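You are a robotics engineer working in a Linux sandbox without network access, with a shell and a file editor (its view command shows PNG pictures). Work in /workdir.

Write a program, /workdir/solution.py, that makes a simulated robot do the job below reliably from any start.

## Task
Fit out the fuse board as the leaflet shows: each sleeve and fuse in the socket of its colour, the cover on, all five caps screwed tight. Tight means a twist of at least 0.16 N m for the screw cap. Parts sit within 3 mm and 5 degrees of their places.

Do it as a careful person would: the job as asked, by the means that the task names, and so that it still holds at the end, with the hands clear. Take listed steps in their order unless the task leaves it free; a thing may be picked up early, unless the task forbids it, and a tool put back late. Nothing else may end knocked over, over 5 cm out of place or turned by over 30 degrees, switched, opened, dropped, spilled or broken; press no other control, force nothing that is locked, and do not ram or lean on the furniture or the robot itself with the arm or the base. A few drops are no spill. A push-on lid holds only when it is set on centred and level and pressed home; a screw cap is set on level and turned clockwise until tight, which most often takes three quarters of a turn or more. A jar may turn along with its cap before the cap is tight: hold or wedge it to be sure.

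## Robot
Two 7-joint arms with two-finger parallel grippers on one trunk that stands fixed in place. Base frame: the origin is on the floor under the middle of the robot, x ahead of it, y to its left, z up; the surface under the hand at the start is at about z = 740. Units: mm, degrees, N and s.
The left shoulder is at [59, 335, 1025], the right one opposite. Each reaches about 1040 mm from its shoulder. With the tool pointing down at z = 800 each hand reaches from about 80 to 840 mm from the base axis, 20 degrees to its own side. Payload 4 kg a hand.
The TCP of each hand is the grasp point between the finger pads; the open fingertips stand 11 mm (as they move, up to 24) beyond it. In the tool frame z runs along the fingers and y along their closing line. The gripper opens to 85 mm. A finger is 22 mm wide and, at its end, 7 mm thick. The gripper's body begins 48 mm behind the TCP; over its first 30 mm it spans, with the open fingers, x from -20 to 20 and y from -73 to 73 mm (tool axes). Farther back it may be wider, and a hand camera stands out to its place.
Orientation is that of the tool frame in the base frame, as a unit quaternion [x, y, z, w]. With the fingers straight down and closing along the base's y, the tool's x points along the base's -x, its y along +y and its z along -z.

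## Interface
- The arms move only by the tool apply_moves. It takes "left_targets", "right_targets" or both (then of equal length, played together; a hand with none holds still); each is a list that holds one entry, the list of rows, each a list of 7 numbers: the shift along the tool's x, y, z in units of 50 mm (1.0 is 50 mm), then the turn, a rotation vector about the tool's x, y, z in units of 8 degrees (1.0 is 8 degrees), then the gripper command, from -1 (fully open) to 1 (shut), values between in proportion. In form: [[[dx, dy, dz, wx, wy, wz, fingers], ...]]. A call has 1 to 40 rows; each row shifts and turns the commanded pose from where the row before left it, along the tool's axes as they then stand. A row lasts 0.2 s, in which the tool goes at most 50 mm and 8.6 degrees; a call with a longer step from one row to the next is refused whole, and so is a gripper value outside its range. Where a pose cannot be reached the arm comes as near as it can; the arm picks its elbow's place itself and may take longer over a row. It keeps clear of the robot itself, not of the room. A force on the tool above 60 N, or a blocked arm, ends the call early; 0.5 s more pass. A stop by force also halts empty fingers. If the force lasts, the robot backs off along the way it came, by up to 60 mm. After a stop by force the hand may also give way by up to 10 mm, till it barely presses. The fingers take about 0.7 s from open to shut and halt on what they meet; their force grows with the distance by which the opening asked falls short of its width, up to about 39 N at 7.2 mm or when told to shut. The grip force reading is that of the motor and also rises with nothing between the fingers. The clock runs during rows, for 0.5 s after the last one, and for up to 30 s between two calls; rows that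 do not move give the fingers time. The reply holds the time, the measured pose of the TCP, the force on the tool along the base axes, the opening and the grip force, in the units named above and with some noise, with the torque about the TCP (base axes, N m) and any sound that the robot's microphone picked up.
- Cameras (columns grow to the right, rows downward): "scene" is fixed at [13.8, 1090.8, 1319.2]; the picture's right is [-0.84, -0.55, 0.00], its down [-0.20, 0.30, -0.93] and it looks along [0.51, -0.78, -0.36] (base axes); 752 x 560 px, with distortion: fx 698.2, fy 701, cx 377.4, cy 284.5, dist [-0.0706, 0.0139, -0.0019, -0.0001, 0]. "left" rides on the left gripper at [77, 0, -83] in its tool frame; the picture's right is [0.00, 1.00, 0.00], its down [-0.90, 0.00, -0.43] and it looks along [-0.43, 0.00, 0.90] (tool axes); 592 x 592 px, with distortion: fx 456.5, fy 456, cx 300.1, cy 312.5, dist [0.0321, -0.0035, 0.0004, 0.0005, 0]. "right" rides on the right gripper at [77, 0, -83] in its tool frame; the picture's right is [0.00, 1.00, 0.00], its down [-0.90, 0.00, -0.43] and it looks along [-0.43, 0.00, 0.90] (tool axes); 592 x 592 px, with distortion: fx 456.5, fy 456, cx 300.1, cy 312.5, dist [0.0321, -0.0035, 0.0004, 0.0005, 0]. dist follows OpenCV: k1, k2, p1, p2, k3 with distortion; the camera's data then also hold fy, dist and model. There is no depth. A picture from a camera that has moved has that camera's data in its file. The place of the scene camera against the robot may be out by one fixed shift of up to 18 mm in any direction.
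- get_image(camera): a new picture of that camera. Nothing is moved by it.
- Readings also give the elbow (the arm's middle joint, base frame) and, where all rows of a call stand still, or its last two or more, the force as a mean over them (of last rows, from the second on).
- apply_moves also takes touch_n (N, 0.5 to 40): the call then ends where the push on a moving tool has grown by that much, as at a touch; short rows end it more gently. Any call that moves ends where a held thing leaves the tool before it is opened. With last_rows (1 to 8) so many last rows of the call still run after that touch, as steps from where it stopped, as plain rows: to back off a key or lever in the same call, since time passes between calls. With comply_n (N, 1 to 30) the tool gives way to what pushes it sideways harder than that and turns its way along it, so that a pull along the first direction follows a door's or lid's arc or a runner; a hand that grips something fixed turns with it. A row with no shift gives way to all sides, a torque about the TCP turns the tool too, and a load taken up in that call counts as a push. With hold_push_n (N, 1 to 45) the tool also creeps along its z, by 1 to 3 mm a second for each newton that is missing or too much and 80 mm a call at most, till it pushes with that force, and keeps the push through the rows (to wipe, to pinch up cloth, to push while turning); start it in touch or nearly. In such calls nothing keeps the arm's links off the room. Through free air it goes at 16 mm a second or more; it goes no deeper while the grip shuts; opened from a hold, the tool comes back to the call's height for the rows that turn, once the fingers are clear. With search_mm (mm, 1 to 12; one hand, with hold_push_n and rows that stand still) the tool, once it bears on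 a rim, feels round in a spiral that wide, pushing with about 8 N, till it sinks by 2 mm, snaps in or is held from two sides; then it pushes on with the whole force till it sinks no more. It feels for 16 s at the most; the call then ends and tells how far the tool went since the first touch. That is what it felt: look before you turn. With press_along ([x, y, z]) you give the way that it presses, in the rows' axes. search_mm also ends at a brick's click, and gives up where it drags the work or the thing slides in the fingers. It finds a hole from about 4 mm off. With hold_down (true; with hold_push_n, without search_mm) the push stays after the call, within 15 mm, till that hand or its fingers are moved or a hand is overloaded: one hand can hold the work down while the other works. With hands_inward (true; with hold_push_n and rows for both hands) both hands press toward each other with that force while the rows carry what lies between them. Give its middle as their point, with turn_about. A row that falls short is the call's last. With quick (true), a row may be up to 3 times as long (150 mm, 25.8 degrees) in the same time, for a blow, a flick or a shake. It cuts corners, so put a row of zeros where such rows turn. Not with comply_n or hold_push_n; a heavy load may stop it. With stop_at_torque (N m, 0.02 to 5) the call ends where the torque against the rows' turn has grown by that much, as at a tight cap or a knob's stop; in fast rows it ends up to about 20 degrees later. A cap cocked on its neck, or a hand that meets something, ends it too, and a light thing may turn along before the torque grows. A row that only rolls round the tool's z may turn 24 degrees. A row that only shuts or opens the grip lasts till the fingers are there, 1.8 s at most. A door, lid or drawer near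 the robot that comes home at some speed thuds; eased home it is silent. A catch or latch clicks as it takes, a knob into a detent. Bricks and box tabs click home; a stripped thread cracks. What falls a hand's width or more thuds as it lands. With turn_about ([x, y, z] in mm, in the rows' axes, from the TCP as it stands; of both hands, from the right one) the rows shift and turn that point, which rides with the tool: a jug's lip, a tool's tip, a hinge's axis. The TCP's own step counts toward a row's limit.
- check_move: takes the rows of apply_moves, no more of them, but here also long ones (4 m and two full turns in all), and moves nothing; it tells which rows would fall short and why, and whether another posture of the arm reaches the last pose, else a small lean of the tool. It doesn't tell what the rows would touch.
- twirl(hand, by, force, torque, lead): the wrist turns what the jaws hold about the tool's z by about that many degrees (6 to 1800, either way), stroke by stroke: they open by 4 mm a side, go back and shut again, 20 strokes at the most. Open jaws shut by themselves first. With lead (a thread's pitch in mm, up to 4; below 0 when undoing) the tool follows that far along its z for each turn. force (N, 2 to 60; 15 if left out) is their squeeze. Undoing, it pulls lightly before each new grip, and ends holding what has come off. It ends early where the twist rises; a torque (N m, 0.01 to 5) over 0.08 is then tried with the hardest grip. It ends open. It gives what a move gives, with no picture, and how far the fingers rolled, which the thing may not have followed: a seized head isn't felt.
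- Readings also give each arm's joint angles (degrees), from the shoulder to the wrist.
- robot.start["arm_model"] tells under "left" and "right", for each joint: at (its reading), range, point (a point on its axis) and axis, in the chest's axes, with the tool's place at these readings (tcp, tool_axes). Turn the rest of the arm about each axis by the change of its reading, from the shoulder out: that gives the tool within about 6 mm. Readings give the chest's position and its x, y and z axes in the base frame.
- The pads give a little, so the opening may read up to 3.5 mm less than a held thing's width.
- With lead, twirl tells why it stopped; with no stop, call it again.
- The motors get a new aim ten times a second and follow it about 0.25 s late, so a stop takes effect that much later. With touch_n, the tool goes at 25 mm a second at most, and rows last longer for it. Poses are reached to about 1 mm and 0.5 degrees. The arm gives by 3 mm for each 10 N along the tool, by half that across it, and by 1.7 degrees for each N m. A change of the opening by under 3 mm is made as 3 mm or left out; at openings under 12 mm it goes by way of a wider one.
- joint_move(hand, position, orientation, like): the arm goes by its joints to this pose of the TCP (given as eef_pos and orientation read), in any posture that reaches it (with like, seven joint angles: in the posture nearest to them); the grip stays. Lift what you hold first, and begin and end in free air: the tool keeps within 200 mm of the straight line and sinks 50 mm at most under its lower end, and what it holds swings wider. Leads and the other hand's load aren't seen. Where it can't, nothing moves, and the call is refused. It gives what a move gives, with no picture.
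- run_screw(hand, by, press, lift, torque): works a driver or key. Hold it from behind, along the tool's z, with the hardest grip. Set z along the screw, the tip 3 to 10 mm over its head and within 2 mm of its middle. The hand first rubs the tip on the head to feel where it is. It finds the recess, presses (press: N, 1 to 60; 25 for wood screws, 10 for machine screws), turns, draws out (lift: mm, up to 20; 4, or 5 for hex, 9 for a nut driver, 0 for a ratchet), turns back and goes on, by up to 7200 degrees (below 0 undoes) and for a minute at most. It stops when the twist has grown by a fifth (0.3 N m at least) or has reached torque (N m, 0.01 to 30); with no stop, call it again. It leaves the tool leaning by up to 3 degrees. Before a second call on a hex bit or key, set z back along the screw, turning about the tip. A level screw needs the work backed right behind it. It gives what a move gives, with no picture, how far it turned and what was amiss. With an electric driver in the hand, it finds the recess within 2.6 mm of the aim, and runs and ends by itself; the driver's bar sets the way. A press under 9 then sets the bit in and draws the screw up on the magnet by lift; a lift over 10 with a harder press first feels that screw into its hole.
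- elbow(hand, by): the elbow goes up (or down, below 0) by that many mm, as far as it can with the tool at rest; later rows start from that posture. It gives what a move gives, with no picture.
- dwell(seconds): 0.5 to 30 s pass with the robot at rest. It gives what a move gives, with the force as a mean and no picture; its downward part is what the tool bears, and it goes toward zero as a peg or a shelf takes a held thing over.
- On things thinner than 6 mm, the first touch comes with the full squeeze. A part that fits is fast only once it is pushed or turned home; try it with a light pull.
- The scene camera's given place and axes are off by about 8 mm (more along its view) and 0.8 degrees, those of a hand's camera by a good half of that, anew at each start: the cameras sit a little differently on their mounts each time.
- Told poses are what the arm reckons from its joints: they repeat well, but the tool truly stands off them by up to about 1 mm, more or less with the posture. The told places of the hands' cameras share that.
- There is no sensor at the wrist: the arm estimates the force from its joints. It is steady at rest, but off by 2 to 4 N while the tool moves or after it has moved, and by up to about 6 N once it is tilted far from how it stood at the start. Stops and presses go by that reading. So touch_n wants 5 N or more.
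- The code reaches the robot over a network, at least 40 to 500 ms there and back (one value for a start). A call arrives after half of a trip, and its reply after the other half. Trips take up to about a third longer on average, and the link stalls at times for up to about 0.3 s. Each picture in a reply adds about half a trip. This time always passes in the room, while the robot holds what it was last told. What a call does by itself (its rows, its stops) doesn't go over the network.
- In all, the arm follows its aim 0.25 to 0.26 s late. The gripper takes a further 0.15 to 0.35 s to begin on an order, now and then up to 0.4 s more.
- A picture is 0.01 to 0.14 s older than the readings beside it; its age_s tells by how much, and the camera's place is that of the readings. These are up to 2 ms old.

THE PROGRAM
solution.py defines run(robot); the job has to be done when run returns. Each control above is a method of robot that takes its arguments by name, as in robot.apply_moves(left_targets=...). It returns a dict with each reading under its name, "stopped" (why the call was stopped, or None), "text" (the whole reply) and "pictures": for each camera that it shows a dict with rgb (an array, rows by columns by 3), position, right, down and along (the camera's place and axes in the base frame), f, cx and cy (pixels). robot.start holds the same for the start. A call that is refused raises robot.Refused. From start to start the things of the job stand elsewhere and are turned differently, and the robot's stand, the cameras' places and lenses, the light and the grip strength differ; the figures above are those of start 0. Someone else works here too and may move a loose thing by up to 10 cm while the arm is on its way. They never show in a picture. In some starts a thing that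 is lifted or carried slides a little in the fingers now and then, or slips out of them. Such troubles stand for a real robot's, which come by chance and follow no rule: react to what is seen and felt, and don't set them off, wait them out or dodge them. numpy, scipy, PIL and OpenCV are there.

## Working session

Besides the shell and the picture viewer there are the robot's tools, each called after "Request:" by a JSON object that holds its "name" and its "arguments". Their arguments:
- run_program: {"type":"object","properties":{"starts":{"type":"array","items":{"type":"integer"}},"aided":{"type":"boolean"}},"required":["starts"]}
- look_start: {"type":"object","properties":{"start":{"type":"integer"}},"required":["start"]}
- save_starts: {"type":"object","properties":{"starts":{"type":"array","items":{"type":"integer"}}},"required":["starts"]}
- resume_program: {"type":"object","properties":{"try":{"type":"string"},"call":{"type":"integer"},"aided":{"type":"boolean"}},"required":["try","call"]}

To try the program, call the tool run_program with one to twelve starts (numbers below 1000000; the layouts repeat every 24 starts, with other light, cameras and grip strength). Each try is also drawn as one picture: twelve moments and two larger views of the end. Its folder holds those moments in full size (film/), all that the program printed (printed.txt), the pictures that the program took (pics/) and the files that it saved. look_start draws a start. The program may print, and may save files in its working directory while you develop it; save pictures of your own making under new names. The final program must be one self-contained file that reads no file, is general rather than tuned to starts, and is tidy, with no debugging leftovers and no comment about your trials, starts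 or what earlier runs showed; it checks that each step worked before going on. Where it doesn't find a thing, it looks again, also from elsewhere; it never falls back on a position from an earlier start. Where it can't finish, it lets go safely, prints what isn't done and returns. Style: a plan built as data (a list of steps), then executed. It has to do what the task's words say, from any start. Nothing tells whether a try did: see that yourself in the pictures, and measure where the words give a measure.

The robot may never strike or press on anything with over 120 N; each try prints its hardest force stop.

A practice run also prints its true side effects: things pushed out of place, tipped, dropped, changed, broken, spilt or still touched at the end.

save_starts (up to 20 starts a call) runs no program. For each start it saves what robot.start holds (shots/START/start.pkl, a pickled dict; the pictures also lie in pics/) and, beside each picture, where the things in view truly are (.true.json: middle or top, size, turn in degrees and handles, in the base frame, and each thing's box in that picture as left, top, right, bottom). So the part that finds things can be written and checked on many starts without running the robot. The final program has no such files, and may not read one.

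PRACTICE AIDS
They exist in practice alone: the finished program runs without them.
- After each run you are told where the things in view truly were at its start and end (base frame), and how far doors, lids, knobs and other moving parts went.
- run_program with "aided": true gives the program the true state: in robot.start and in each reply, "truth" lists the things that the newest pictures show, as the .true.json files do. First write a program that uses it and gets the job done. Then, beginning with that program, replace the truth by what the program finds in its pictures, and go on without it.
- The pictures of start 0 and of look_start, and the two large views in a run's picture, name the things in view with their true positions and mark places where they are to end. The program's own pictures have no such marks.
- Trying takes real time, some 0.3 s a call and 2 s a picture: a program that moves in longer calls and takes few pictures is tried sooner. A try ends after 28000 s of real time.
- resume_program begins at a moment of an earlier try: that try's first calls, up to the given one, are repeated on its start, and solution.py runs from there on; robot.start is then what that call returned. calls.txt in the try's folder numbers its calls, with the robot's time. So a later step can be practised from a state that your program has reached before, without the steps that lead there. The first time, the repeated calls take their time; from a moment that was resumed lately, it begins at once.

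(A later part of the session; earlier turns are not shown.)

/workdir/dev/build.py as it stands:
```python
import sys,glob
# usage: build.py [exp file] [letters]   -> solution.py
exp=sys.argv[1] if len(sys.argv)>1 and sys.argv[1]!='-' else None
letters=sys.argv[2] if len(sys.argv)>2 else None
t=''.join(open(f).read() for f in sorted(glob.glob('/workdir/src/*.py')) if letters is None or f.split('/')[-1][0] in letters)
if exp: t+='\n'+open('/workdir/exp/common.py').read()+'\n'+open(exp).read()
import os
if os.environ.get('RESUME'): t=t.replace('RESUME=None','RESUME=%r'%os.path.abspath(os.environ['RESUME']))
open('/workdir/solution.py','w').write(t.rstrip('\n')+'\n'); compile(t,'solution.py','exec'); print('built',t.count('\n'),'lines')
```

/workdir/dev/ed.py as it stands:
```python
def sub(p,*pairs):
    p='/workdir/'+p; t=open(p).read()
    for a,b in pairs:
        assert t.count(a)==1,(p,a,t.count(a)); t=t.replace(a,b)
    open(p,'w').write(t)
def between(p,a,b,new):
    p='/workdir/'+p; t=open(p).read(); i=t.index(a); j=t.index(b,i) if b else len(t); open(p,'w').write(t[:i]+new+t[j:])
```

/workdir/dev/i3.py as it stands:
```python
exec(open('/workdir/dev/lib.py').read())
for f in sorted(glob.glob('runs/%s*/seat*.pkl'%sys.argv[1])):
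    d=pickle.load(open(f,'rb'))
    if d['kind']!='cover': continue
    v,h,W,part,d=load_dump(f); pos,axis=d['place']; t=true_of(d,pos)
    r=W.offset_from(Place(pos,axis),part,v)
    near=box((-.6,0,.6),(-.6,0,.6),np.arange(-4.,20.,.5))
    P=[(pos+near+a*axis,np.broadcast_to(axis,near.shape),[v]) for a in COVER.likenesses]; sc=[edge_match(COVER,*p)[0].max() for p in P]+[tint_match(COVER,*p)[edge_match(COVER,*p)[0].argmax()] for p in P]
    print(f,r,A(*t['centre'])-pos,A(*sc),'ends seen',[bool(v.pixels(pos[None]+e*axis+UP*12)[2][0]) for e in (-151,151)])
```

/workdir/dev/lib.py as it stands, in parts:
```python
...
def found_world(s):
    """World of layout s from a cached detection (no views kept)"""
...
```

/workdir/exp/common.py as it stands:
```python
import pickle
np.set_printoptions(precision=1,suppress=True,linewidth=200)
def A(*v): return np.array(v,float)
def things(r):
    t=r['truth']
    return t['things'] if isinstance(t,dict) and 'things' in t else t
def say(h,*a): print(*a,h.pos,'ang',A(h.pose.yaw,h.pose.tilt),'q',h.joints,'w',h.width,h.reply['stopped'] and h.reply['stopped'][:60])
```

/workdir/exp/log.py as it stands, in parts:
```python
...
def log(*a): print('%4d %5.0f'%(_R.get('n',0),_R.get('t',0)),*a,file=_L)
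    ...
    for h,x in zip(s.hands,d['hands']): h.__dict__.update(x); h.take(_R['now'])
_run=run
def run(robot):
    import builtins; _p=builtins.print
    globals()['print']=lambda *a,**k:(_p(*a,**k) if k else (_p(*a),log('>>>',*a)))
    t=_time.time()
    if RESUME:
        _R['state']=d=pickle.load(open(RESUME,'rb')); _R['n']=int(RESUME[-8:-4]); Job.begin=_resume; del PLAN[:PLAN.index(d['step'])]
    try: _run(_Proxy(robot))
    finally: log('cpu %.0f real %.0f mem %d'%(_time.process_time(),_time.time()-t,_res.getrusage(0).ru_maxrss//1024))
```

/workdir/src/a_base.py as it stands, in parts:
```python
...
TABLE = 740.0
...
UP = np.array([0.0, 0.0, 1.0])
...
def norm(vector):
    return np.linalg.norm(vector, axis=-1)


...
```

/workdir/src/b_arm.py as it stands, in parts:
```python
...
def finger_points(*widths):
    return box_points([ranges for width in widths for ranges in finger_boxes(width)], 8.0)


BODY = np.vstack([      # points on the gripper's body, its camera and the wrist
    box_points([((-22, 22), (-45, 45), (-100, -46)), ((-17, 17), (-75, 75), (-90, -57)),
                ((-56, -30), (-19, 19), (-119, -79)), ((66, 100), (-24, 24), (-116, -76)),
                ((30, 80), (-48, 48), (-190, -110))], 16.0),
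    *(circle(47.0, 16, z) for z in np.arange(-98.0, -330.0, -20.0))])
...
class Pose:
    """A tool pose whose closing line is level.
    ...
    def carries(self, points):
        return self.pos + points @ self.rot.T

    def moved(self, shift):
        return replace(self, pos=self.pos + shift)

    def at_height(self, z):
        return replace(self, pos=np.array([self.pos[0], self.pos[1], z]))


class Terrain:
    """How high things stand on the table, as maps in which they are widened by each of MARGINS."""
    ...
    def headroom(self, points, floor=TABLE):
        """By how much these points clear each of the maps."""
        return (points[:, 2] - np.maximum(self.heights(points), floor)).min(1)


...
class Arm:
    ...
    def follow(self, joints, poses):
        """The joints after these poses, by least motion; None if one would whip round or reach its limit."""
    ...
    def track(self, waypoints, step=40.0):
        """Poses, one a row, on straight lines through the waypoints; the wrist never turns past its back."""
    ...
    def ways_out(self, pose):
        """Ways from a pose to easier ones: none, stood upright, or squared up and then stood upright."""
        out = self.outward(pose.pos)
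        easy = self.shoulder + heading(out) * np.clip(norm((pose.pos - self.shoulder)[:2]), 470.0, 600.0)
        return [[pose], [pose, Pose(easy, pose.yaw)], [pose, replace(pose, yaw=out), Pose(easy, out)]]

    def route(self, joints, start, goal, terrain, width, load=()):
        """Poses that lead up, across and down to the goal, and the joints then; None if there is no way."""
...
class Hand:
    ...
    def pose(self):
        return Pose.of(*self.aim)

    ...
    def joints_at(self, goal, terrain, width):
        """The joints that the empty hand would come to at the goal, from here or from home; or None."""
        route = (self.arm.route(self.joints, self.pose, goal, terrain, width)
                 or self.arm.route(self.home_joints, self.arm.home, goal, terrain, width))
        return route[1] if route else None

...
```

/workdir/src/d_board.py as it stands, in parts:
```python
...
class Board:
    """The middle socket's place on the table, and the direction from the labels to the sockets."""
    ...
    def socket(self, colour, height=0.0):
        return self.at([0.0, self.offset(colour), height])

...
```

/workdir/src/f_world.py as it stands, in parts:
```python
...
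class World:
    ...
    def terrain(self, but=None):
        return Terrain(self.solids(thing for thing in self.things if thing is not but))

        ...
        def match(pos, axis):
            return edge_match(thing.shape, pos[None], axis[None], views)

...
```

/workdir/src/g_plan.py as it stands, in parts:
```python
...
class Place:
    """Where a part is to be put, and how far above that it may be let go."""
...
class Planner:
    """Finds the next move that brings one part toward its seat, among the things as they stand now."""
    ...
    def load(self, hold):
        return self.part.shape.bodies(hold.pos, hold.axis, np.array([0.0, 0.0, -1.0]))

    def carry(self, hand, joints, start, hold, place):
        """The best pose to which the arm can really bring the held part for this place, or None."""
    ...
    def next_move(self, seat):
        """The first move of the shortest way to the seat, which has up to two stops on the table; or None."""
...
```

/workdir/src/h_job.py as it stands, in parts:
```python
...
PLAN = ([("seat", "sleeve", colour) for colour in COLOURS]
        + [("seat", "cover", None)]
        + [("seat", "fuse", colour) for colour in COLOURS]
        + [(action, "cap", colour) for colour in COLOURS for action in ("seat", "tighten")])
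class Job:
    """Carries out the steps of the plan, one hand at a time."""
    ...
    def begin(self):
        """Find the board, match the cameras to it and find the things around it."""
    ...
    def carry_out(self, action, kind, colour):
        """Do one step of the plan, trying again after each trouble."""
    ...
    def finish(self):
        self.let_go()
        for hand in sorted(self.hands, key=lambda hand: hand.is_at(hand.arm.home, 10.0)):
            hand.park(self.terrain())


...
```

Request:
{"name": "run_program", "arguments": {"starts": [14,20,21,22,23,0,4], "aided": true}}

```text
start 14: the program ran to its end; ended at 1332 s after 477 calls; force stops 0; side effects: none; picture: runs/029_start14/film.png
truly, at the start (base frame, mm): fuse cover middle [766.0, 63.0, 752.0], turned 90.0 degrees; green gauge sleeve middle [860.0, 351.0, 749.0], turned -17.0 degrees; six amp fuse middle [507.0, 280.0, 765.0], turned 83.0 degrees; red gauge sleeve middle [633.0, 490.0, 749.0], turned -82.0 degrees; ten amp fuse middle [634.0, 405.0, 765.0], turned 118.0 degrees; grey gauge sleeve middle [552.0, 431.0, 749.0], turned 135.0 degrees; sixteen amp fuse middle [699.0, 80.0, 765.0], turned 76.0 degrees; blue gauge sleeve middle [710.0, 226.0, 749.0], turned -85.0 degrees; twenty amp fuse middle [678.0, 171.0, 765.0], turned -102.0 degrees; yellow gauge sleeve middle [413.0, 378.0, 749.0], turned 19.0 degrees; twenty-five amp fuse middle [823.0, 525.0, 765.0], turned -39.0 degrees; screw cap middle [722.0, -132.0, 757.0], turned -76.0 degrees; screw cap middle [737.0, -226.0, 757.0], turned 151.0 degrees; screw cap middle [501.0, -252.0, 757.0], turned 105.0 degrees; screw cap middle [800.0, -313.0, 757.0], turned 48.0 degrees; screw cap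 middle [645.0, -271.0, 757.0], turned 121.0 degrees
truly, at the end (base frame, mm): fuse cover middle [599.0, 69.0, 762.0], turned 90.0 degrees; ten amp fuse middle [598.0, 129.0, 786.0], turned 118.0 degrees; sixteen amp fuse middle [598.0, 69.0, 786.0], turned 76.0 degrees; twenty amp fuse middle [598.0, 10.0, 786.0], turned -150.0 degrees; yellow gauge sleeve middle [598.0, -50.0, 766.0], turned 19.0 degrees; screw cap middle [598.0, 190.0, 792.0], turned -88.0 degrees; screw cap middle [598.0, 130.0, 792.0], turned 0.0 degrees; screw cap middle [598.0, 70.0, 792.0], turned 61.0 degrees; screw cap middle [598.0, -50.0, 792.0], turned 2.0 degrees; screw cap middle [598.0, 10.0, 792.0], turned 47.0 degrees; fuse holder middle [710.0, 385.0, 751.0], turned -90.0 degrees
The fuse board is fitted out.

start 20: the program ran to its end; ended at 1327 s after 425 calls; force stops 0; side effects: none; picture: runs/029_start20/film.png
truly, at the start (base frame, mm): fuse cover middle [712.0, -82.0, 752.0], turned -89.0 degrees; green gauge sleeve middle [486.0, -107.0, 749.0], turned -14.0 degrees; six amp fuse middle [652.0, -133.0, 765.0], turned -56.0 degrees; red gauge sleeve middle [834.0, 237.0, 749.0], turned 96.0 degrees; ten amp fuse middle [475.0, 257.0, 765.0], turned 36.0 degrees; grey gauge sleeve middle [490.0, -61.0, 749.0], turned 161.0 degrees; sixteen amp fuse middle [611.0, 344.0, 765.0], turned -121.0 degrees; blue gauge sleeve middle [451.0, 37.0, 749.0], turned -165.0 degrees; twenty amp fuse middle [622.0, 272.0, 765.0], turned -91.0 degrees; yellow gauge sleeve middle [409.0, -49.0, 749.0], turned 126.0 degrees; twenty-five amp fuse middle [514.0, 383.0, 765.0], turned -158.0 degrees; screw cap middle [689.0, -420.0, 757.0], turned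 55.0 degrees; screw cap middle [598.0, -317.0, 757.0], turned -91.0 degrees; screw cap middle [426.0, -379.0, 757.0], turned 118.0 degrees; screw cap middle [542.0, -503.0, 757.0], turned 25.0 degrees; screw cap middle [687.0, -325.0, 757.0], turned -117.0 degrees
truly, at the end (base frame, mm): fuse cover middle [598.0, -81.0, 762.0], turned -90.0 degrees; six amp fuse middle [598.0, 41.0, 786.0], turned -56.0 degrees; ten amp fuse middle [598.0, -19.0, 786.0], turned 36.0 degrees; grey gauge sleeve middle [598.0, -80.0, 766.0], turned 158.0 degrees; twenty amp fuse middle [598.0, -140.0, 786.0], turned -91.0 degrees; yellow gauge sleeve middle [599.0, -200.0, 766.0], turned 115.0 degrees; twenty-five amp fuse middle [598.0, -200.0, 786.0], turned 98.0 degrees; screw cap middle [598.0, -140.0, 792.0], turned 106.0 degrees; screw cap middle [598.0, 40.0, 792.0], turned 0.0 degrees; screw cap middle [598.0, -80.0, 792.0], turned 31.0 degrees; screw cap middle [598.0, -200.0, 792.0], turned 76.0 degrees; screw cap middle [598.0, -20.0, 792.0], turned -1.0 degrees
The fuse board is fitted out.

start 21: the program ran to its end; ended at 1302 s after 423 calls; force stops 0; side effects: none; picture: runs/029_start21/film.png
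truly, at the start (base frame, mm): fuse cover middle [716.0, 24.0, 752.0], turned -90.0 degrees; green gauge sleeve middle [445.0, 4.0, 749.0], turned 33.0 degrees; six amp fuse middle [626.0, 486.0, 765.0], turned 142.0 degrees; red gauge sleeve middle [650.0, 205.0, 749.0], turned 48.0 degrees; ten amp fuse middle [771.0, 510.0, 765.0], turned -166.0 degrees; grey gauge sleeve middle [455.0, 305.0, 749.0], turned -150.0 degrees; sixteen amp fuse middle [777.0, 182.0, 765.0], turned -90.0 degrees; blue gauge sleeve middle [448.0, 117.0, 749.0], turned 52.0 degrees; twenty amp fuse middle [632.0, 337.0, 765.0], turned -108.0 degrees; yellow gauge sleeve middle [479.0, 165.0, 749.0], turned -74.0 degrees; twenty-five amp fuse middle [493.0, 440.0, 765.0], turned -97.0 degrees; screw cap middle [497.0, -127.0, 757.0], turned 29.0 degrees; screw cap middle [783.0, -303.0, 757.0], turned 7.0 degrees; screw cap middle [523.0, -263.0, 757.0], turned -76.0 degrees; screw cap middle [555.0, -349.0, 757.0], turned -43.0 degrees; screw cap middle [618.0, -246.0, 757.0], turned -11.0 degrees
truly, at the end (base frame, mm): fuse cover middle [597.0, 20.0, 762.0], turned -90.0 degrees; six amp fuse middle [598.0, 141.0, 786.0], turned 143.0 degrees; ten amp fuse middle [598.0, 81.0, 786.0], turned -166.0 degrees; sixteen amp fuse middle [598.0, 21.0, 786.0], turned -90.0 degrees; blue gauge sleeve middle [599.0, -40.0, 766.0], turned 56.0 degrees; twenty-five amp fuse middle [598.0, -99.0, 786.0], turned 158.0 degrees; screw cap middle [598.0, 140.0, 792.0], turned 14.0 degrees; screw cap middle [598.0, -40.0, 792.0], turned 28.0 degrees; screw cap middle [598.0, 20.0, 792.0], turned 0.0 degrees; screw cap middle [598.0, -100.0, 792.0], turned 79.0 degrees; screw cap middle [598.0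, 80.0, 792.0], turned 2.0 degrees; fuse holder middle [710.0, 335.0, 751.0], turned -90.0 degrees
Trying again: the fingers did not get a proper hold of the cover.
The fuse board is fitted out.

start 22: the program ran to its end; ended at 1271 s after 441 calls; force stops 0; side effects: none; picture: runs/029_start22/film.png
truly, at the start (base frame, mm): fuse cover middle [795.0, 58.0, 752.0], turned -85.0 degrees; green gauge sleeve middle [690.0, 482.0, 749.0], turned -63.0 degrees; six amp fuse middle [551.0, 440.0, 765.0], turned 125.0 degrees; red gauge sleeve middle [784.0, 256.0, 749.0], turned -98.0 degrees; ten amp fuse middle [897.0, 436.0, 765.0], turned 25.0 degrees; grey gauge sleeve middle [550.0, 544.0, 749.0], turned -33.0 degrees; sixteen amp fuse middle [502.0, 244.0, 765.0], turned 68.0 degrees; blue gauge sleeve middle [780.0, 630.0, 749.0], turned -48.0 degrees; twenty amp fuse middle [633.0, 495.0, 765.0], turned -172.0 degrees; yellow gauge sleeve middle [577.0, 340.0, 749.0], turned -45.0 degrees; twenty-five amp fuse middle [718.0, 190.0, 765.0], turned 132.0 degrees; screw cap middle [489.0, 143.0, 757.0], turned -72.0 degrees; screw cap middle [705.0, -197.0, 757.0], turned -98.0 degrees; screw cap middle [634.0, -180.0, 757.0], turned 34.0 degrees; screw cap middle [525.0, -86.0, 757.0], turned 173.0 degrees; screw cap middle [778.0, -314.0, 757.0], turned 163.0 degrees
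truly, at the end (base frame, mm): fuse cover middle [648.0, 119.0, 762.0], turned -90.0 degrees; twenty amp fuse middle [648.0, 59.0, 786.0], turned -172.0 degrees; twenty-five amp fuse middle [648.0, -1.0, 786.0], turned 132.0 degrees; screw cap middle [648.0, 240.0, 792.0], turned -59.0 degrees; screw cap middle [648.0, 60.0, 792.0], turned 1.0 degrees; screw cap middle [648.0, 120.0, 792.0], turned 1.0 degrees; screw cap middle [648.0, 180.0, 792.0], turned -126.0 degrees; screw cap middle [648.0, 0.0, 792.0], turned -42.0 degrees; fuse holder middle [760.0, 435.0, 751.0], turned -90.0 degrees
The fuse board is fitted out.

start 23: the program ran to its end; ended at 1565 s after 466 calls; force stops 0; side effects: none; picture: runs/029_start23/film.png
truly, at the start (base frame, mm): fuse cover middle [708.0, 12.0, 752.0], turned -89.0 degrees; green gauge sleeve middle [772.0, -28.0, 749.0], turned 7.0 degrees; six amp fuse middle [476.0, 128.0, 765.0], turned -172.0 degrees; red gauge sleeve middle [651.0, 229.0, 749.0], turned -26.0 degrees; ten amp fuse middle [613.0, 505.0, 765.0], turned -98.0 degrees; grey gauge sleeve middle [432.0, 251.0, 749.0], turned 31.0 degrees; sixteen amp fuse middle [488.0, 453.0, 765.0], turned 173.0 degrees; blue gauge sleeve middle [649.0, 379.0, 749.0], turned 117.0 degrees; twenty amp fuse middle [777.0, 176.0, 765.0], turned -103.0 degrees; yellow gauge sleeve middle [600.0, 246.0, 749.0], turned 8.0 degrees; twenty-five amp fuse middle [387.0, 274.0, 765.0], turned -130.0 degrees; screw cap middle [367.0, -205.0, 757.0], turned -165.0 degrees; screw cap middle [434.0, -25.0, 757.0], turned -91.0 degrees; screw cap middle [741.0, -388.0, 757.0], turned -99.0 degrees; screw cap middle [456.0, -153.0, 757.0], turned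 -36.0 degrees; screw cap middle [770.0, -290.0, 757.0], turned -40.0 degrees
truly, at the end (base frame, mm): fuse cover middle [599.0, 19.0, 762.0], turned -90.0 degrees; ten amp fuse middle [597.0, 80.0, 786.0], turned -98.0 degrees; sixteen amp fuse middle [598.0, 20.0, 786.0], turned 173.0 degrees; twenty amp fuse middle [598.0, -40.0, 786.0], turned -103.0 degrees; yellow gauge sleeve middle [598.0, -100.0, 766.0], turned 3.0 degrees; screw cap middle [598.0, 20.0, 792.0], turned 15.0 degrees; screw cap middle [598.0, 140.0, 792.0], turned 0.0 degrees; screw cap middle [598.0, -100.0, 792.0], turned -13.0 degrees; screw cap middle [598.0, 80.0, 792.0], turned -14.0 degrees; screw cap middle [598.0, -40.0, 792.0], turned 15.0 degrees; fuse holder middle [710.0, 335.0, 751.0], turned -90.0 degrees
The fuse board is fitted out.

start 0: the program ran to its end; ended at 1532 s after 512 calls; force stops 0; side effects: none; picture: runs/029_start0/film.png
truly, at the start (base frame, mm): fuse cover middle [759.0, -223.0, 752.0], turned -89.0 degrees; green gauge sleeve middle [481.0, -51.0, 749.0], turned 137.0 degrees; six amp fuse middle [771.0, 126.0, 765.0], turned 173.0 degrees; red gauge sleeve middle [574.0, 411.0, 749.0], turned -102.0 degrees; ten amp fuse middle [515.0, 66.0, 765.0], turned -32.0 degrees; grey gauge sleeve middle [681.0, 154.0, 749.0], turned 119.0 degrees; sixteen amp fuse middle [772.0, -35.0, 765.0], turned 137.0 degrees; blue gauge sleeve middle [690.0, 270.0, 749.0], turned -72.0 degrees; twenty amp fuse middle [443.0, 80.0, 765.0], turned -103.0 degrees; yellow gauge sleeve middle [898.0, 311.0, 749.0], turned 99.0 degrees; twenty-five amp fuse middle [618.0, 286.0, 765.0], turned -104.0 degrees; screw cap middle [567.0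, -400.0, 757.0], turned -168.0 degrees; screw cap middle [450.0, -233.0, 757.0], turned 156.0 degrees; screw cap middle [636.0, -310.0, 757.0], turned -111.0 degrees; screw cap middle [575.0, -214.0, 757.0], turned -71.0 degrees; screw cap middle [757.0, -502.0, 757.0], turned -119.0 degrees
truly, at the end (base frame, mm): fuse cover middle [648.0, -29.0, 762.0], turned -90.0 degrees; sixteen amp fuse middle [648.0, -29.0, 786.0], turned 137.0 degrees; twenty amp fuse middle [648.0, -89.0, 786.0], turned -104.0 degrees; yellow gauge sleeve middle [648.0, -150.0, 766.0], turned 104.0 degrees; screw cap middle [648.0, -90.0, 792.0], turned -58.0 degrees; screw cap middle [648.0, 30.0, 792.0], turned 1.0 degrees; screw cap middle [648.0, -30.0, 792.0], turned 3.0 degrees; screw cap middle [648.0, 90.0, 792.0], turned -2.0 degrees; screw cap middle [648.0, -150.0, 792.0], turned 14.0 degrees
The fuse board is fitted out.

start 4: the program ran to its end; ended at 1171 s after 394 calls; force stops 0; side effects: none; picture: runs/029_start4/film.png
truly, at the start (base frame, mm): fuse cover middle [748.0, 31.0, 752.0], turned -93.0 degrees; green gauge sleeve middle [768.0, 311.0, 749.0], turned -137.0 degrees; six amp fuse middle [652.0, -33.0, 765.0], turned 40.0 degrees; red gauge sleeve middle [478.0, 287.0, 749.0], turned -109.0 degrees; ten amp fuse middle [579.0, 315.0, 765.0], turned -97.0 degrees; grey gauge sleeve middle [613.0, 381.0, 749.0], turned 71.0 degrees; sixteen amp fuse middle [610.0, 464.0, 765.0], turned 43.0 degrees; blue gauge sleeve middle [613.0, 247.0, 749.0], turned 48.0 degrees; twenty amp fuse middle [468.0, 233.0, 765.0], turned -15.0 degrees; yellow gauge sleeve middle [461.0, 343.0, 749.0], turned 168.0 degrees; twenty-five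 amp fuse middle [776.0, 465.0, 765.0], turned 93.0 degrees; screw cap middle [654.0, -266.0, 757.0], turned 104.0 degrees; screw cap middle [372.0, -149.0, 757.0], turned 12.0 degrees; screw cap middle [396.0, -298.0, 757.0], turned 104.0 degrees; screw cap middle [768.0, -201.0, 757.0], turned 148.0 degrees; screw cap middle [729.0, -367.0, 757.0], turned -147.0 degrees
truly, at the end (base frame, mm): fuse cover middle [598.0, 21.0, 762.0], turned -90.0 degrees; six amp fuse middle [598.0, 140.0, 786.0], turned 40.0 degrees; ten amp fuse middle [598.0, 80.0, 786.0], turned -96.0 degrees; sixteen amp fuse middle [598.0, 20.0, 786.0], turned 43.0 degrees; blue gauge sleeve middle [598.0, -39.0, 766.0], turned 46.0 degrees; twenty-five amp fuse middle [598.0, -101.0, 786.0], turned 93.0 degrees; screw cap middle [598.0, 20.0, 792.0], turned -104.0 degrees; screw cap middle [598.0, 140.0, 792.0], turned 61.0 degrees; screw cap middle [598.0, -40.0, 792.0], turned 30.0 degrees; screw cap middle [598.0, 80.0, 792.0], turned 1.0 degrees; screw cap middle [598.0, -100.0, 792.0], turned 61.0 degrees; fuse holder middle [710.0, 335.0, 751.0], turned -90.0 degrees
Trying again: the fingers did not get a proper hold of the sleeve.
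The fuse board is fitted out.
```

```bash
cd /workdir; export OMP_NUM_THREADS=1 OPENBLAS_NUM_THREADS=1; python dev/an.py 029 150 40; python dev/i3.py 029; du -sh runs; df -h /workdir | tail -1
```

```text
== 029_start0 takes 20 stages 4 surveys 2 rolls 900! 2 862 890! 2 900! 1 872 |  512  1532 cpu 73 real 726 mem 293 DONE
   ( 283   638 take  cap r [ 575.3 -213.8  757. ] yaw 64 tilt 0 open 63 w 50.4 hold [-0.1 -0.   9.9] lag [-0.2  0.)
 293   656   LOST  cap [470.   0. 757.]
 322   706   found  cap [470.4  -4.2 757. ] [ 1. -0.  0.]
== 029_start14 takes 19 stages 3 surveys 3 rolls 882 872 872 872 860 |  477  1332 cpu 69 real 683 mem 286 DONE
   ( 255   507 take  cap r [ 722.3 -132.5  757. ] yaw -32 tilt 25 open 47 w 34.1 hold [-7.5  0.   9.1] lag [-0.4 -)
 266   530   LOST  cap [430.   0. 757.]
 292   570   found  cap [351.3 -47.4 757. ] [0.8 0.7 0. ]
   ( 409  1129 take  cap r [ 801.2 -313.4  757. ] yaw 364 tilt 25 open 63 w 50.4 hold [-0.1  0.   9.9] lag [-0.1 -)
 421  1154   LOST  cap [430.   0. 757.]
 446  1189   found  cap [430.7   7.4 757. ] [ 1. -0.  0.]
   ( 455  1214 take  cap l [430.4   7.5 757. ] yaw -0 tilt -12 open 47 w 34.1 hold [-7.7  0.  13.5] lag [ 0.2 -0.2)
 457  1219   held  d [0. 0. 0.] ang 0.0 same was err [-0.3 -1.6  1.6] tilt 0
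== 029_start20 takes 17 stages 1 surveys 1 rolls 860 910! 2 910! 1 910! 17 880 |  425  1326 cpu 66 real 650 mem 285 DONE
   ( 402  1210 take  cap r [ 541.2 -502.9  757. ] yaw 70 tilt -35 open 47 w 34.5 hold [-6.3 -0.  16.5] lag [0.2 0.)
 404  1215   held SLID d [ 0.9  0.  -2. ] ang 1.0  was err [-0.7 -0.2  0.6] tilt 0
== 029_start21 takes 18 stages 2 surveys 1 rolls 880 871 860 860 872 |  423  1302 cpu 59 real 636 mem 284 DONE
   ( 120   269 take yellow sleeve r [479.1 166.1 749.5] yaw 0 tilt 0 open 34 w 21.3 hold [-0.2 -0.  27.7] lag [-0.)
 138   303 >>> Trying again: the fingers did not get a proper hold of the cover.
 142   308   MOVED  cover [715.6  24.9 752. ] [749.3 -68.4 752. ]
== 029_start22 takes 18 stages 2 surveys 2 rolls 872 860 861 861 890! 2 |  441  1271 cpu 62 real 631 mem 290 DONE
   ( 268   534 take  cap l [489.9 142.7 757. ] yaw -27 tilt -25 open 47 w 34.5 hold [-7.8  0.  15. ] lag [-0.4 -0.)
 289   658   LOST  cap [525.7 -86.1 757. ]
 315   700   found  cap [540.1 -16.  757. ] [-0.1 -1.   0. ]
== 029_start23 takes 19 stages 3 surveys 2 rolls 872 910! 1 860 860 886 |  466  1565 cpu 68 real 702 mem 285 DONE
   ( 399  1326 take  cap r [ 740.6 -387.6  757. ] yaw -54 tilt 25 open 47 w 33.8 hold [-7.1 -0.   8.6] lag [0.5 0.)
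 410  1355   LOST  cap [430.   0. 757.]
 436  1409   found  cap [430.2   4.2 757. ] [ 1. -0.  0.]
== 029_start4 takes 17 stages 1 surveys 1 rolls 872 872 860 872 872 |  394  1171 cpu 63 real 586 mem 283 DONE
  51   122 >>> Trying again: the fingers did not get a proper hold of the sleeve.
  55   127   MOVED green sleeve [767.8 311.  749.5] [825.4 378.5 749.5]
heights {'sleeve': '-1.5..1.0', 'cover': '0.0..0.5', 'fuse': '-1.0..1.5', 'cap': '-0.5..1.5', 'capT': '-0.5..1.5'}
lower off {'sleeve': '[-0.8 -0.8 -2.4]..[ 1.   0.9 -0.9]', 'cover': '[-0.2 -0.3 -2.4]..[ 0.6  0.5 -2.1]', 'fuse': '[-1.2 -0.7 -3.8]..[ 0.9  0.8 -2.7]', 'cap': '[-0.8 -1.  -5.1]..[ 0.8  1.2 -1.5]'}
runs/029_start0/seat0181.pkl [0.  0.6 0. ] [-0.56  0.68 -0.2 ] [0.62 0.39 0.38 0.82 0.73 0.62] ends seen [True, False]
runs/029_start14/seat0161.pkl [ 0.6 -0.6  0. ] [ 0.28 -0.24 -0.2 ] [0.64 0.38 0.39 0.47 0.35 0.37] ends seen [False, True]
runs/029_start20/seat0163.pkl [0. 0. 0.] [ 0.37 -0.79 -0.2 ] [0.6  0.41 0.41 0.33 0.32 0.29] ends seen [True, False]
runs/029_start21/seat0160.pkl [-0.6  0.   0. ] [-1.1  -1.02 -0.2 ] [0.63 0.44 0.43 0.59 0.59 0.45] ends seen [True, False]
runs/029_start22/seat0176.pkl [ 0.  -0.6  0.5] [-0.57 -0.99 -0.2 ] [0.67 0.39 0.46 0.67 0.51 0.65] ends seen [False, True]
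runs/029_start23/seat0161.pkl [ 0.  -0.6  0.5] [ 1.42 -0.69 -0.2 ] [0.66 0.39 0.46 0.7  0.53 0.66] ends seen [False, True]
runs/029_start4/seat0173.pkl [-0.6  0.6  0. ] [ 0.23  1.35 -0.2 ] [0.69 0.41 0.46 0.71 0.55 0.66] ends seen [False, True]
3.6G	runs
/dev/vda        252G  5.1G   77G   7% /
```

```bash
cd /workdir; export OMP_NUM_THREADS=1 OPENBLAS_NUM_THREADS=1; cat > dev/c1.py <<'E'
# carry heights of the part's lowest point, replanned offline from the state dumps of runs
exec(open('/workdir/dev/lib.py').read())
import re
for f in sorted(glob.glob('runs/%s*/log.txt'%sys.argv[1])):
    s=int(f.split('start')[1].split('/')[0])%24; W,hands=found_world(s); out=[]
    states=sorted(glob.glob(f[:-7]+'state*.pkl'))
    for l in open(f):
        m=re.match(r' *(\d+) +\d+ take  cap (\w) \[(.*?)\]',l)
        if not m: continue
        d=pickle.load(open([x for x in states if int(x[-8:-4])<int(m[1])][-1],'rb'))
        W.board=Board(*d['board'])
        for t,(p,a,ft) in zip(W.things,d['things']): t.pos,t.axis,t.fitted=p,a,ft
        part=min((c for c in W.caps if c.pos is not None),key=lambda c:norm(c.pos-np.array(m[3].split(),float)))
        seat=Place(W.board.socket(d['step'][2],61.),UP,4.,fixed=True)
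        P=Planner(W,hands,part); mv=P.next_move(seat)
        if not mv: out.append('none'); continue
        h=mv.hand; q=h.joints_at(mv.pick,P.terrain,mv.hold.opening); pose=P.carry(h,q,mv.pick,mv.hold,mv.place); load=P.load(mv.hold)
        room=P.terrain.headroom(pose.carries(load[0]),Terrain.LOOSE)[0]
        r=h.arm.route(q,mv.pick,pose.moved(UP*(10-room)),P.terrain,mv.hold.width,load)
        z=[p.carries(load[0])[:,2].min()-TABLE for p in r[0]]
        out.append('%d/%d(%d)'%(max(z),np.mean(z[2:]),len(z)))
    print(f,*out)
E
time python dev/c1.py 029
```

```text
runs/029_start0/log.txt 66/66(8) 91/81(16) 96/83(29) 98/86(19) 103/87(19) 66/66(17) 91/81(17)
runs/029_start14/log.txt 82/80(13) 96/82(17) 95/83(29) 103/87(22) 106/89(25) 67/66(16) 93/84(17)
runs/029_start20/log.txt 98/86(18) 97/85(20) 102/88(29) 103/88(17) 97/83(17)
runs/029_start21/log.txt 66/66(13) 164/143(22) 166/145(20) 97/85(17) 80/79(16) 93/83(17) 89/80(20)
runs/029_start22/log.txt 94/83(18) 92/80(22) 95/85(20) 93/84(18) 99/83(23)
runs/029_start23/log.txt 97/84(18) 91/81(17) 90/80(26) 80/79(16) 93/83(17) 66/66(15) 90/80(17)
runs/029_start4/log.txt 100/84(17) 94/82(30) 105/88(23) 100/84(24) 96/83(29)
real	0m17.162s
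user	0m17.050s
sys	0m0.080s
```

```bash
cd /workdir; export OMP_NUM_THREADS=1 OPENBLAS_NUM_THREADS=1; cat dev/p1.py; cp -r src data/src_029
```

```text
exec(open('/workdir/dev/lib.py').read())
def seats(W):
    b=W.board; L=[(W.sleeves[c],Place(b.socket(c,26.5),UP,7.6)) for c in COLOURS]+[(W.cover,Place(b.at([0,0,22.2]),heading(b.yaw+90),2,True))]
    return L+[(W.fuses[c],Place(b.socket(c,46),UP)) for c in COLOURS]+[(W.caps[i],Place(b.socket(c,61),UP)) for i,c in enumerate(COLOURS)]
def simulate(W,hands,tag):
    o=[]; t0=time.process_time()
    for part,seat in seats(W):
        if part.pos is None: o.append('LOST'); continue
        d=''
        for k in range(4):
            P=Planner(W,hands,part); m=P.next_move(seat)
            if m is None: d+=' FAIL(%s %s %s picks %d)'%(part.kind,part.pos,part.axis,len(P.picks(part.pos,part.axis))); break
            d+='%s%.0f%s'%(m.hand.side[0],m.pick.tilt,'x' if abs(m.hold.axis[1])>.7 else '')+('' if m.place is seat else '>'); part.pos,part.axis=m.place.pos,m.place.axis
            if m.place is seat: break
        part.pos,part.axis,part.fitted=seat.pos-UP*9*(part.kind=='cap'),seat.axis,True; o.append(d)
    print(tag,'%.0fs'%(time.process_time()-t0),' '.join(o[:5]),'|',o[5],'|',' '.join(o[6:11]),'|',' '.join(o[11:]),flush=True)
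if __name__=='__main__':
  for s in map(int,sys.argv[1:]): W,hands=found_world(s); simulate(W,hands,s)
```

```bash
cd /workdir; export OMP_NUM_THREADS=1 OPENBLAS_NUM_THREADS=1; sed -i 's/heading(b.yaw+90),2,True))/heading(b.yaw+90),2,True,True))/' dev/p1.py; (python dev/p1.py $(seq 0 11) > /tmp/a1.txt &  python dev/p1.py $(seq 12 23) > /tmp/a2.txt; wait); cat /tmp/a1.txt /tmp/a2.txt > /tmp/old.txt
cat > /tmp/e.py <<'E'
exec(open('/workdir/dev/ed.py').read())
between('src/b_arm.py','    def route(self','\n\nclass Hand','''    def route(self, joints, start, goal, terrain, width, load=()):
        """Poses that lead to the goal over the top of things, and the joints then; None if there is no way.

        A load is carried no higher than it has to be.
        """
        bulk = np.vstack([BODY, finger_points(round(width)), *load])
        ways = sorted(itertools.product(self.ways_out(start), self.ways_out(goal)), key=lambda way: len(sum(way, [])))
        for first, last in ways:
            level = [pose.at_height(0.0) for pose in first + last[::-1]]
            level = level[:1] + self.track(level, 32.0)
            lowest = [10.0 - terrain.headroom(pose.carries(bulk), terrain.LOOSE)[-1] for pose in level]
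            needed = np.maximum(lowest, np.linspace(start.pos[2], goal.pos[2], len(level)))
            rows = np.arange(len(level))
            heights = (needed - 25.0 * np.maximum(np.abs(rows - rows[:, None]) - 1, 0)).max(1)
            for extra in ((0.0,) if len(load) else (0.0, 70.0)) if max(lowest) < TABLE + 270.0 else ():
                across = list(map(Pose.at_height, level, heights + extra))
                poses = self.track([start, across[0]]) + across[1:] + self.track([across[-1], goal])
                after = self.follow(joints, poses)
                if after is not None:
                    return poses, after
        return None
''')
E
python /tmp/e.py;  (python dev/p1.py $(seq 0 11) > /tmp/a1.txt &  python dev/p1.py $(seq 12 23) > /tmp/a2.txt; wait); cat /tmp/a1.txt /tmp/a2.txt > /tmp/new.txt; for f in old new; do grep -o ">" /tmp/$f.txt | wc -l; grep -c FAIL /tmp/$f.txt; done; cat /tmp/new.txt | cut -c1-170; python dev/c1.py 029
```

```text
51
0
51
0
0 16s l0 l0 l0 l12>r0 l37>r0 | r12 | l25 l12 r25 r12 l25 | r0x>r-12 r-35 l-35 r25>l-12 r-25
1 11s l0 l0 l0 l0 l0 | l12 | l25 l0 l25 l12 l12 | l37x>r-25 r-25 r-35 l50 r50
2 15s l0 l37>r0 l0 r0 l0>r0 | r0 | l12 l12 r12 l25 l25>l-12 | r25>l-25 r25>l-12 r12>l-12 r-35 r60
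3 19s l25>l0 r0 l37>r0 r0 l12>r0 | r12 | l12 r12 l12 l25 r25 | l50 r-25 r50 r37>l-12 r50x>l-12
4 12s l0 l0 l0 l0 l0 | l25 | l25 l0 l12 l12 l25 | l50 r60 r-35 r-25 l50
5 14s l0 l25>r0 r0 r0 r0 | r12 | l12 l12 l25 r25 r12 | r-25 r-25 r-35 r-12 r-25
6 15s l50>l0 l0 r37>l0 l0 l0 | l12 | l0 l25 l12 l12 l12 | r-25 r-35 r-25 r-25 r50
7 16s l0 l25>l0 l25>l0 l0 l0 | r37 | l-12 l0 l0 l0 l12 | r12>r-25 l-35 r-35 l-35 l50
8 12s l0 l0 l0 l37>l0 r0 | l25 | l0 l12 l12 l25 l37 | r25>r-25 r-12 r-25 l-35 r-12
9 14s l25>l0 l0 l0 l0 l0 | l12 | l25 l0 l37 l0 l12 | r25x>l-25 r-25 r-12 r-25 r12>l-25
10 14s l0 l0 r0 r0 l0>r0 | l37 | l37 l12 l37 l25 r12 | r-12 r25x>l-12 r-12 r-12 r-35
11 17s l0 l25>l0 l0 l25>r0 l0 | r12 | l25 l0 l12 l12 l37 | r-12 r-25 r50 r50 l-35
12 15s l0 l0 l0 l25>r0 l0>r0 | r12 | l25 l12 r37 l25 r25 | r-35 r-25 r50 r-25 r-35
13 17s l25>l0 l37>l0 r0 l0>r0 r0 | r37 | l12 l12 r12 l25 l25 | r-25 l50 r50 r-12 r50
14 13s l37>l0 l0 l0 l0 l0 | l25 | l0 l0 l12 l12 l37 | r25>l-25 r25x>r-25 l50 l50 r50
15 12s l0 l0 l0 l0 l0 | l12 | l0 l25 l0 l12 l25 | r-25 r25>r-12 r-12 r25>r-12 l50
16 10s l0 l0 l0 l0 l0 | l12 | l0 l25 l37 l12 l12 | r-12 r-12 r60 r50 r-25
17 12s l0 l0 l0 l0 r0 | r12 | l0 l0 l12 l12 l37 | l50 r-25 r25>r-25 r50 r-25
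18 13s l0 l0 l0 l0 l37>l0 | l12 | l0 l0 l0 l25 l12 | r-25 l50 r60 l50 r50
19 11s l0 l0 l0 l0 l0 | l12 | l0 l0 l0 l25 l12 | r-12 r-25 r60 r-35 r-35
20 14s l0 l25>r0 r0 r0 r0 | r12 | r12 l12 l12 l25 l25 | r-25 r-35 l50 r-25 r50
21 11s l0 l0 l0 r0 r0 | l12 | l0 l25 l25 l12 l12 | r-25 r25>r-25 r-12 r-12 l12x>l-12
22 13s l0 l25>l0 l0 l25>l0 l0 | l37 | l0 l37 l12 l12 l12 | r-12 l-25 r-12 l-35 r50
23 16s r25>l0 l0 l0 l0 l0 | l12 | l0 l0 l12 l25 r12 | l-12 r25>r-12 r25>l-12 r-35 r-12
runs/029_start0/log.txt 66/66(11) 84/71(15) 82/69(28) 82/76(18) 82/73(18) 66/66(22) 84/71(16)
runs/029_start14/log.txt 82/72(14) 82/71(16) 82/72(28) 82/72(21) 83/73(24) 66/66(19) 84/72(16)
runs/029_start20/log.txt 84/80(17) 82/74(19) 83/69(28) 83/74(16) 83/71(16)
runs/029_start21/log.txt 66/66(13) 82/75(21) 83/73(24) 83/73(16) 80/69(18) 84/72(16) 82/70(19)
runs/029_start22/log.txt 82/71(17) 82/70(21) 83/76(19) 83/74(17) 81/70(22)
runs/029_start23/log.txt 84/71(17) 84/71(16) 83/69(25) 80/69(17) 84/72(16) 66/66(19) 83/71(16)
runs/029_start4/log.txt 82/71(16) 82/71(29) 81/74(22) 82/69(23) 82/69(28)
```

```bash
cd /workdir; cat > /tmp/e.py <<'E'
exec(open('/workdir/dev/ed.py').read())
between('src/h_job.py','def run(robot):',None,'''def run(robot):
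    job, steps = Job(robot), list(PLAN)
    try:
        job.begin()
        while steps:
            job.carry_out(*steps[0])
            del steps[0]
    except Exception as trouble:        # whatever it is, the hands have to let go safely
        print(f"Stopped: {trouble}.")
    try:
        job.finish()
    except Trouble as trouble:
        print(f"The hands are not clear: {trouble}.")
    left = ", ".join(" ".join(filter(None, (action, colour, kind))) for action, kind, colour in steps)
    print(f"Not done: {left}." if steps else "The fuse board is fitted out.")
''')
sub('exp/log.py',("_run=run\n","""_co=Job.carry_out
def _co2(s,*a):
    try: return _co(s,*a)
    except Exception: log('Traceback',_tb.format_exc()); raise
Job.carry_out=_co2
_run=run
"""))
E
python /tmp/e.py; python dev/build.py exp/log.py
```

```text
built 1748 lines
```

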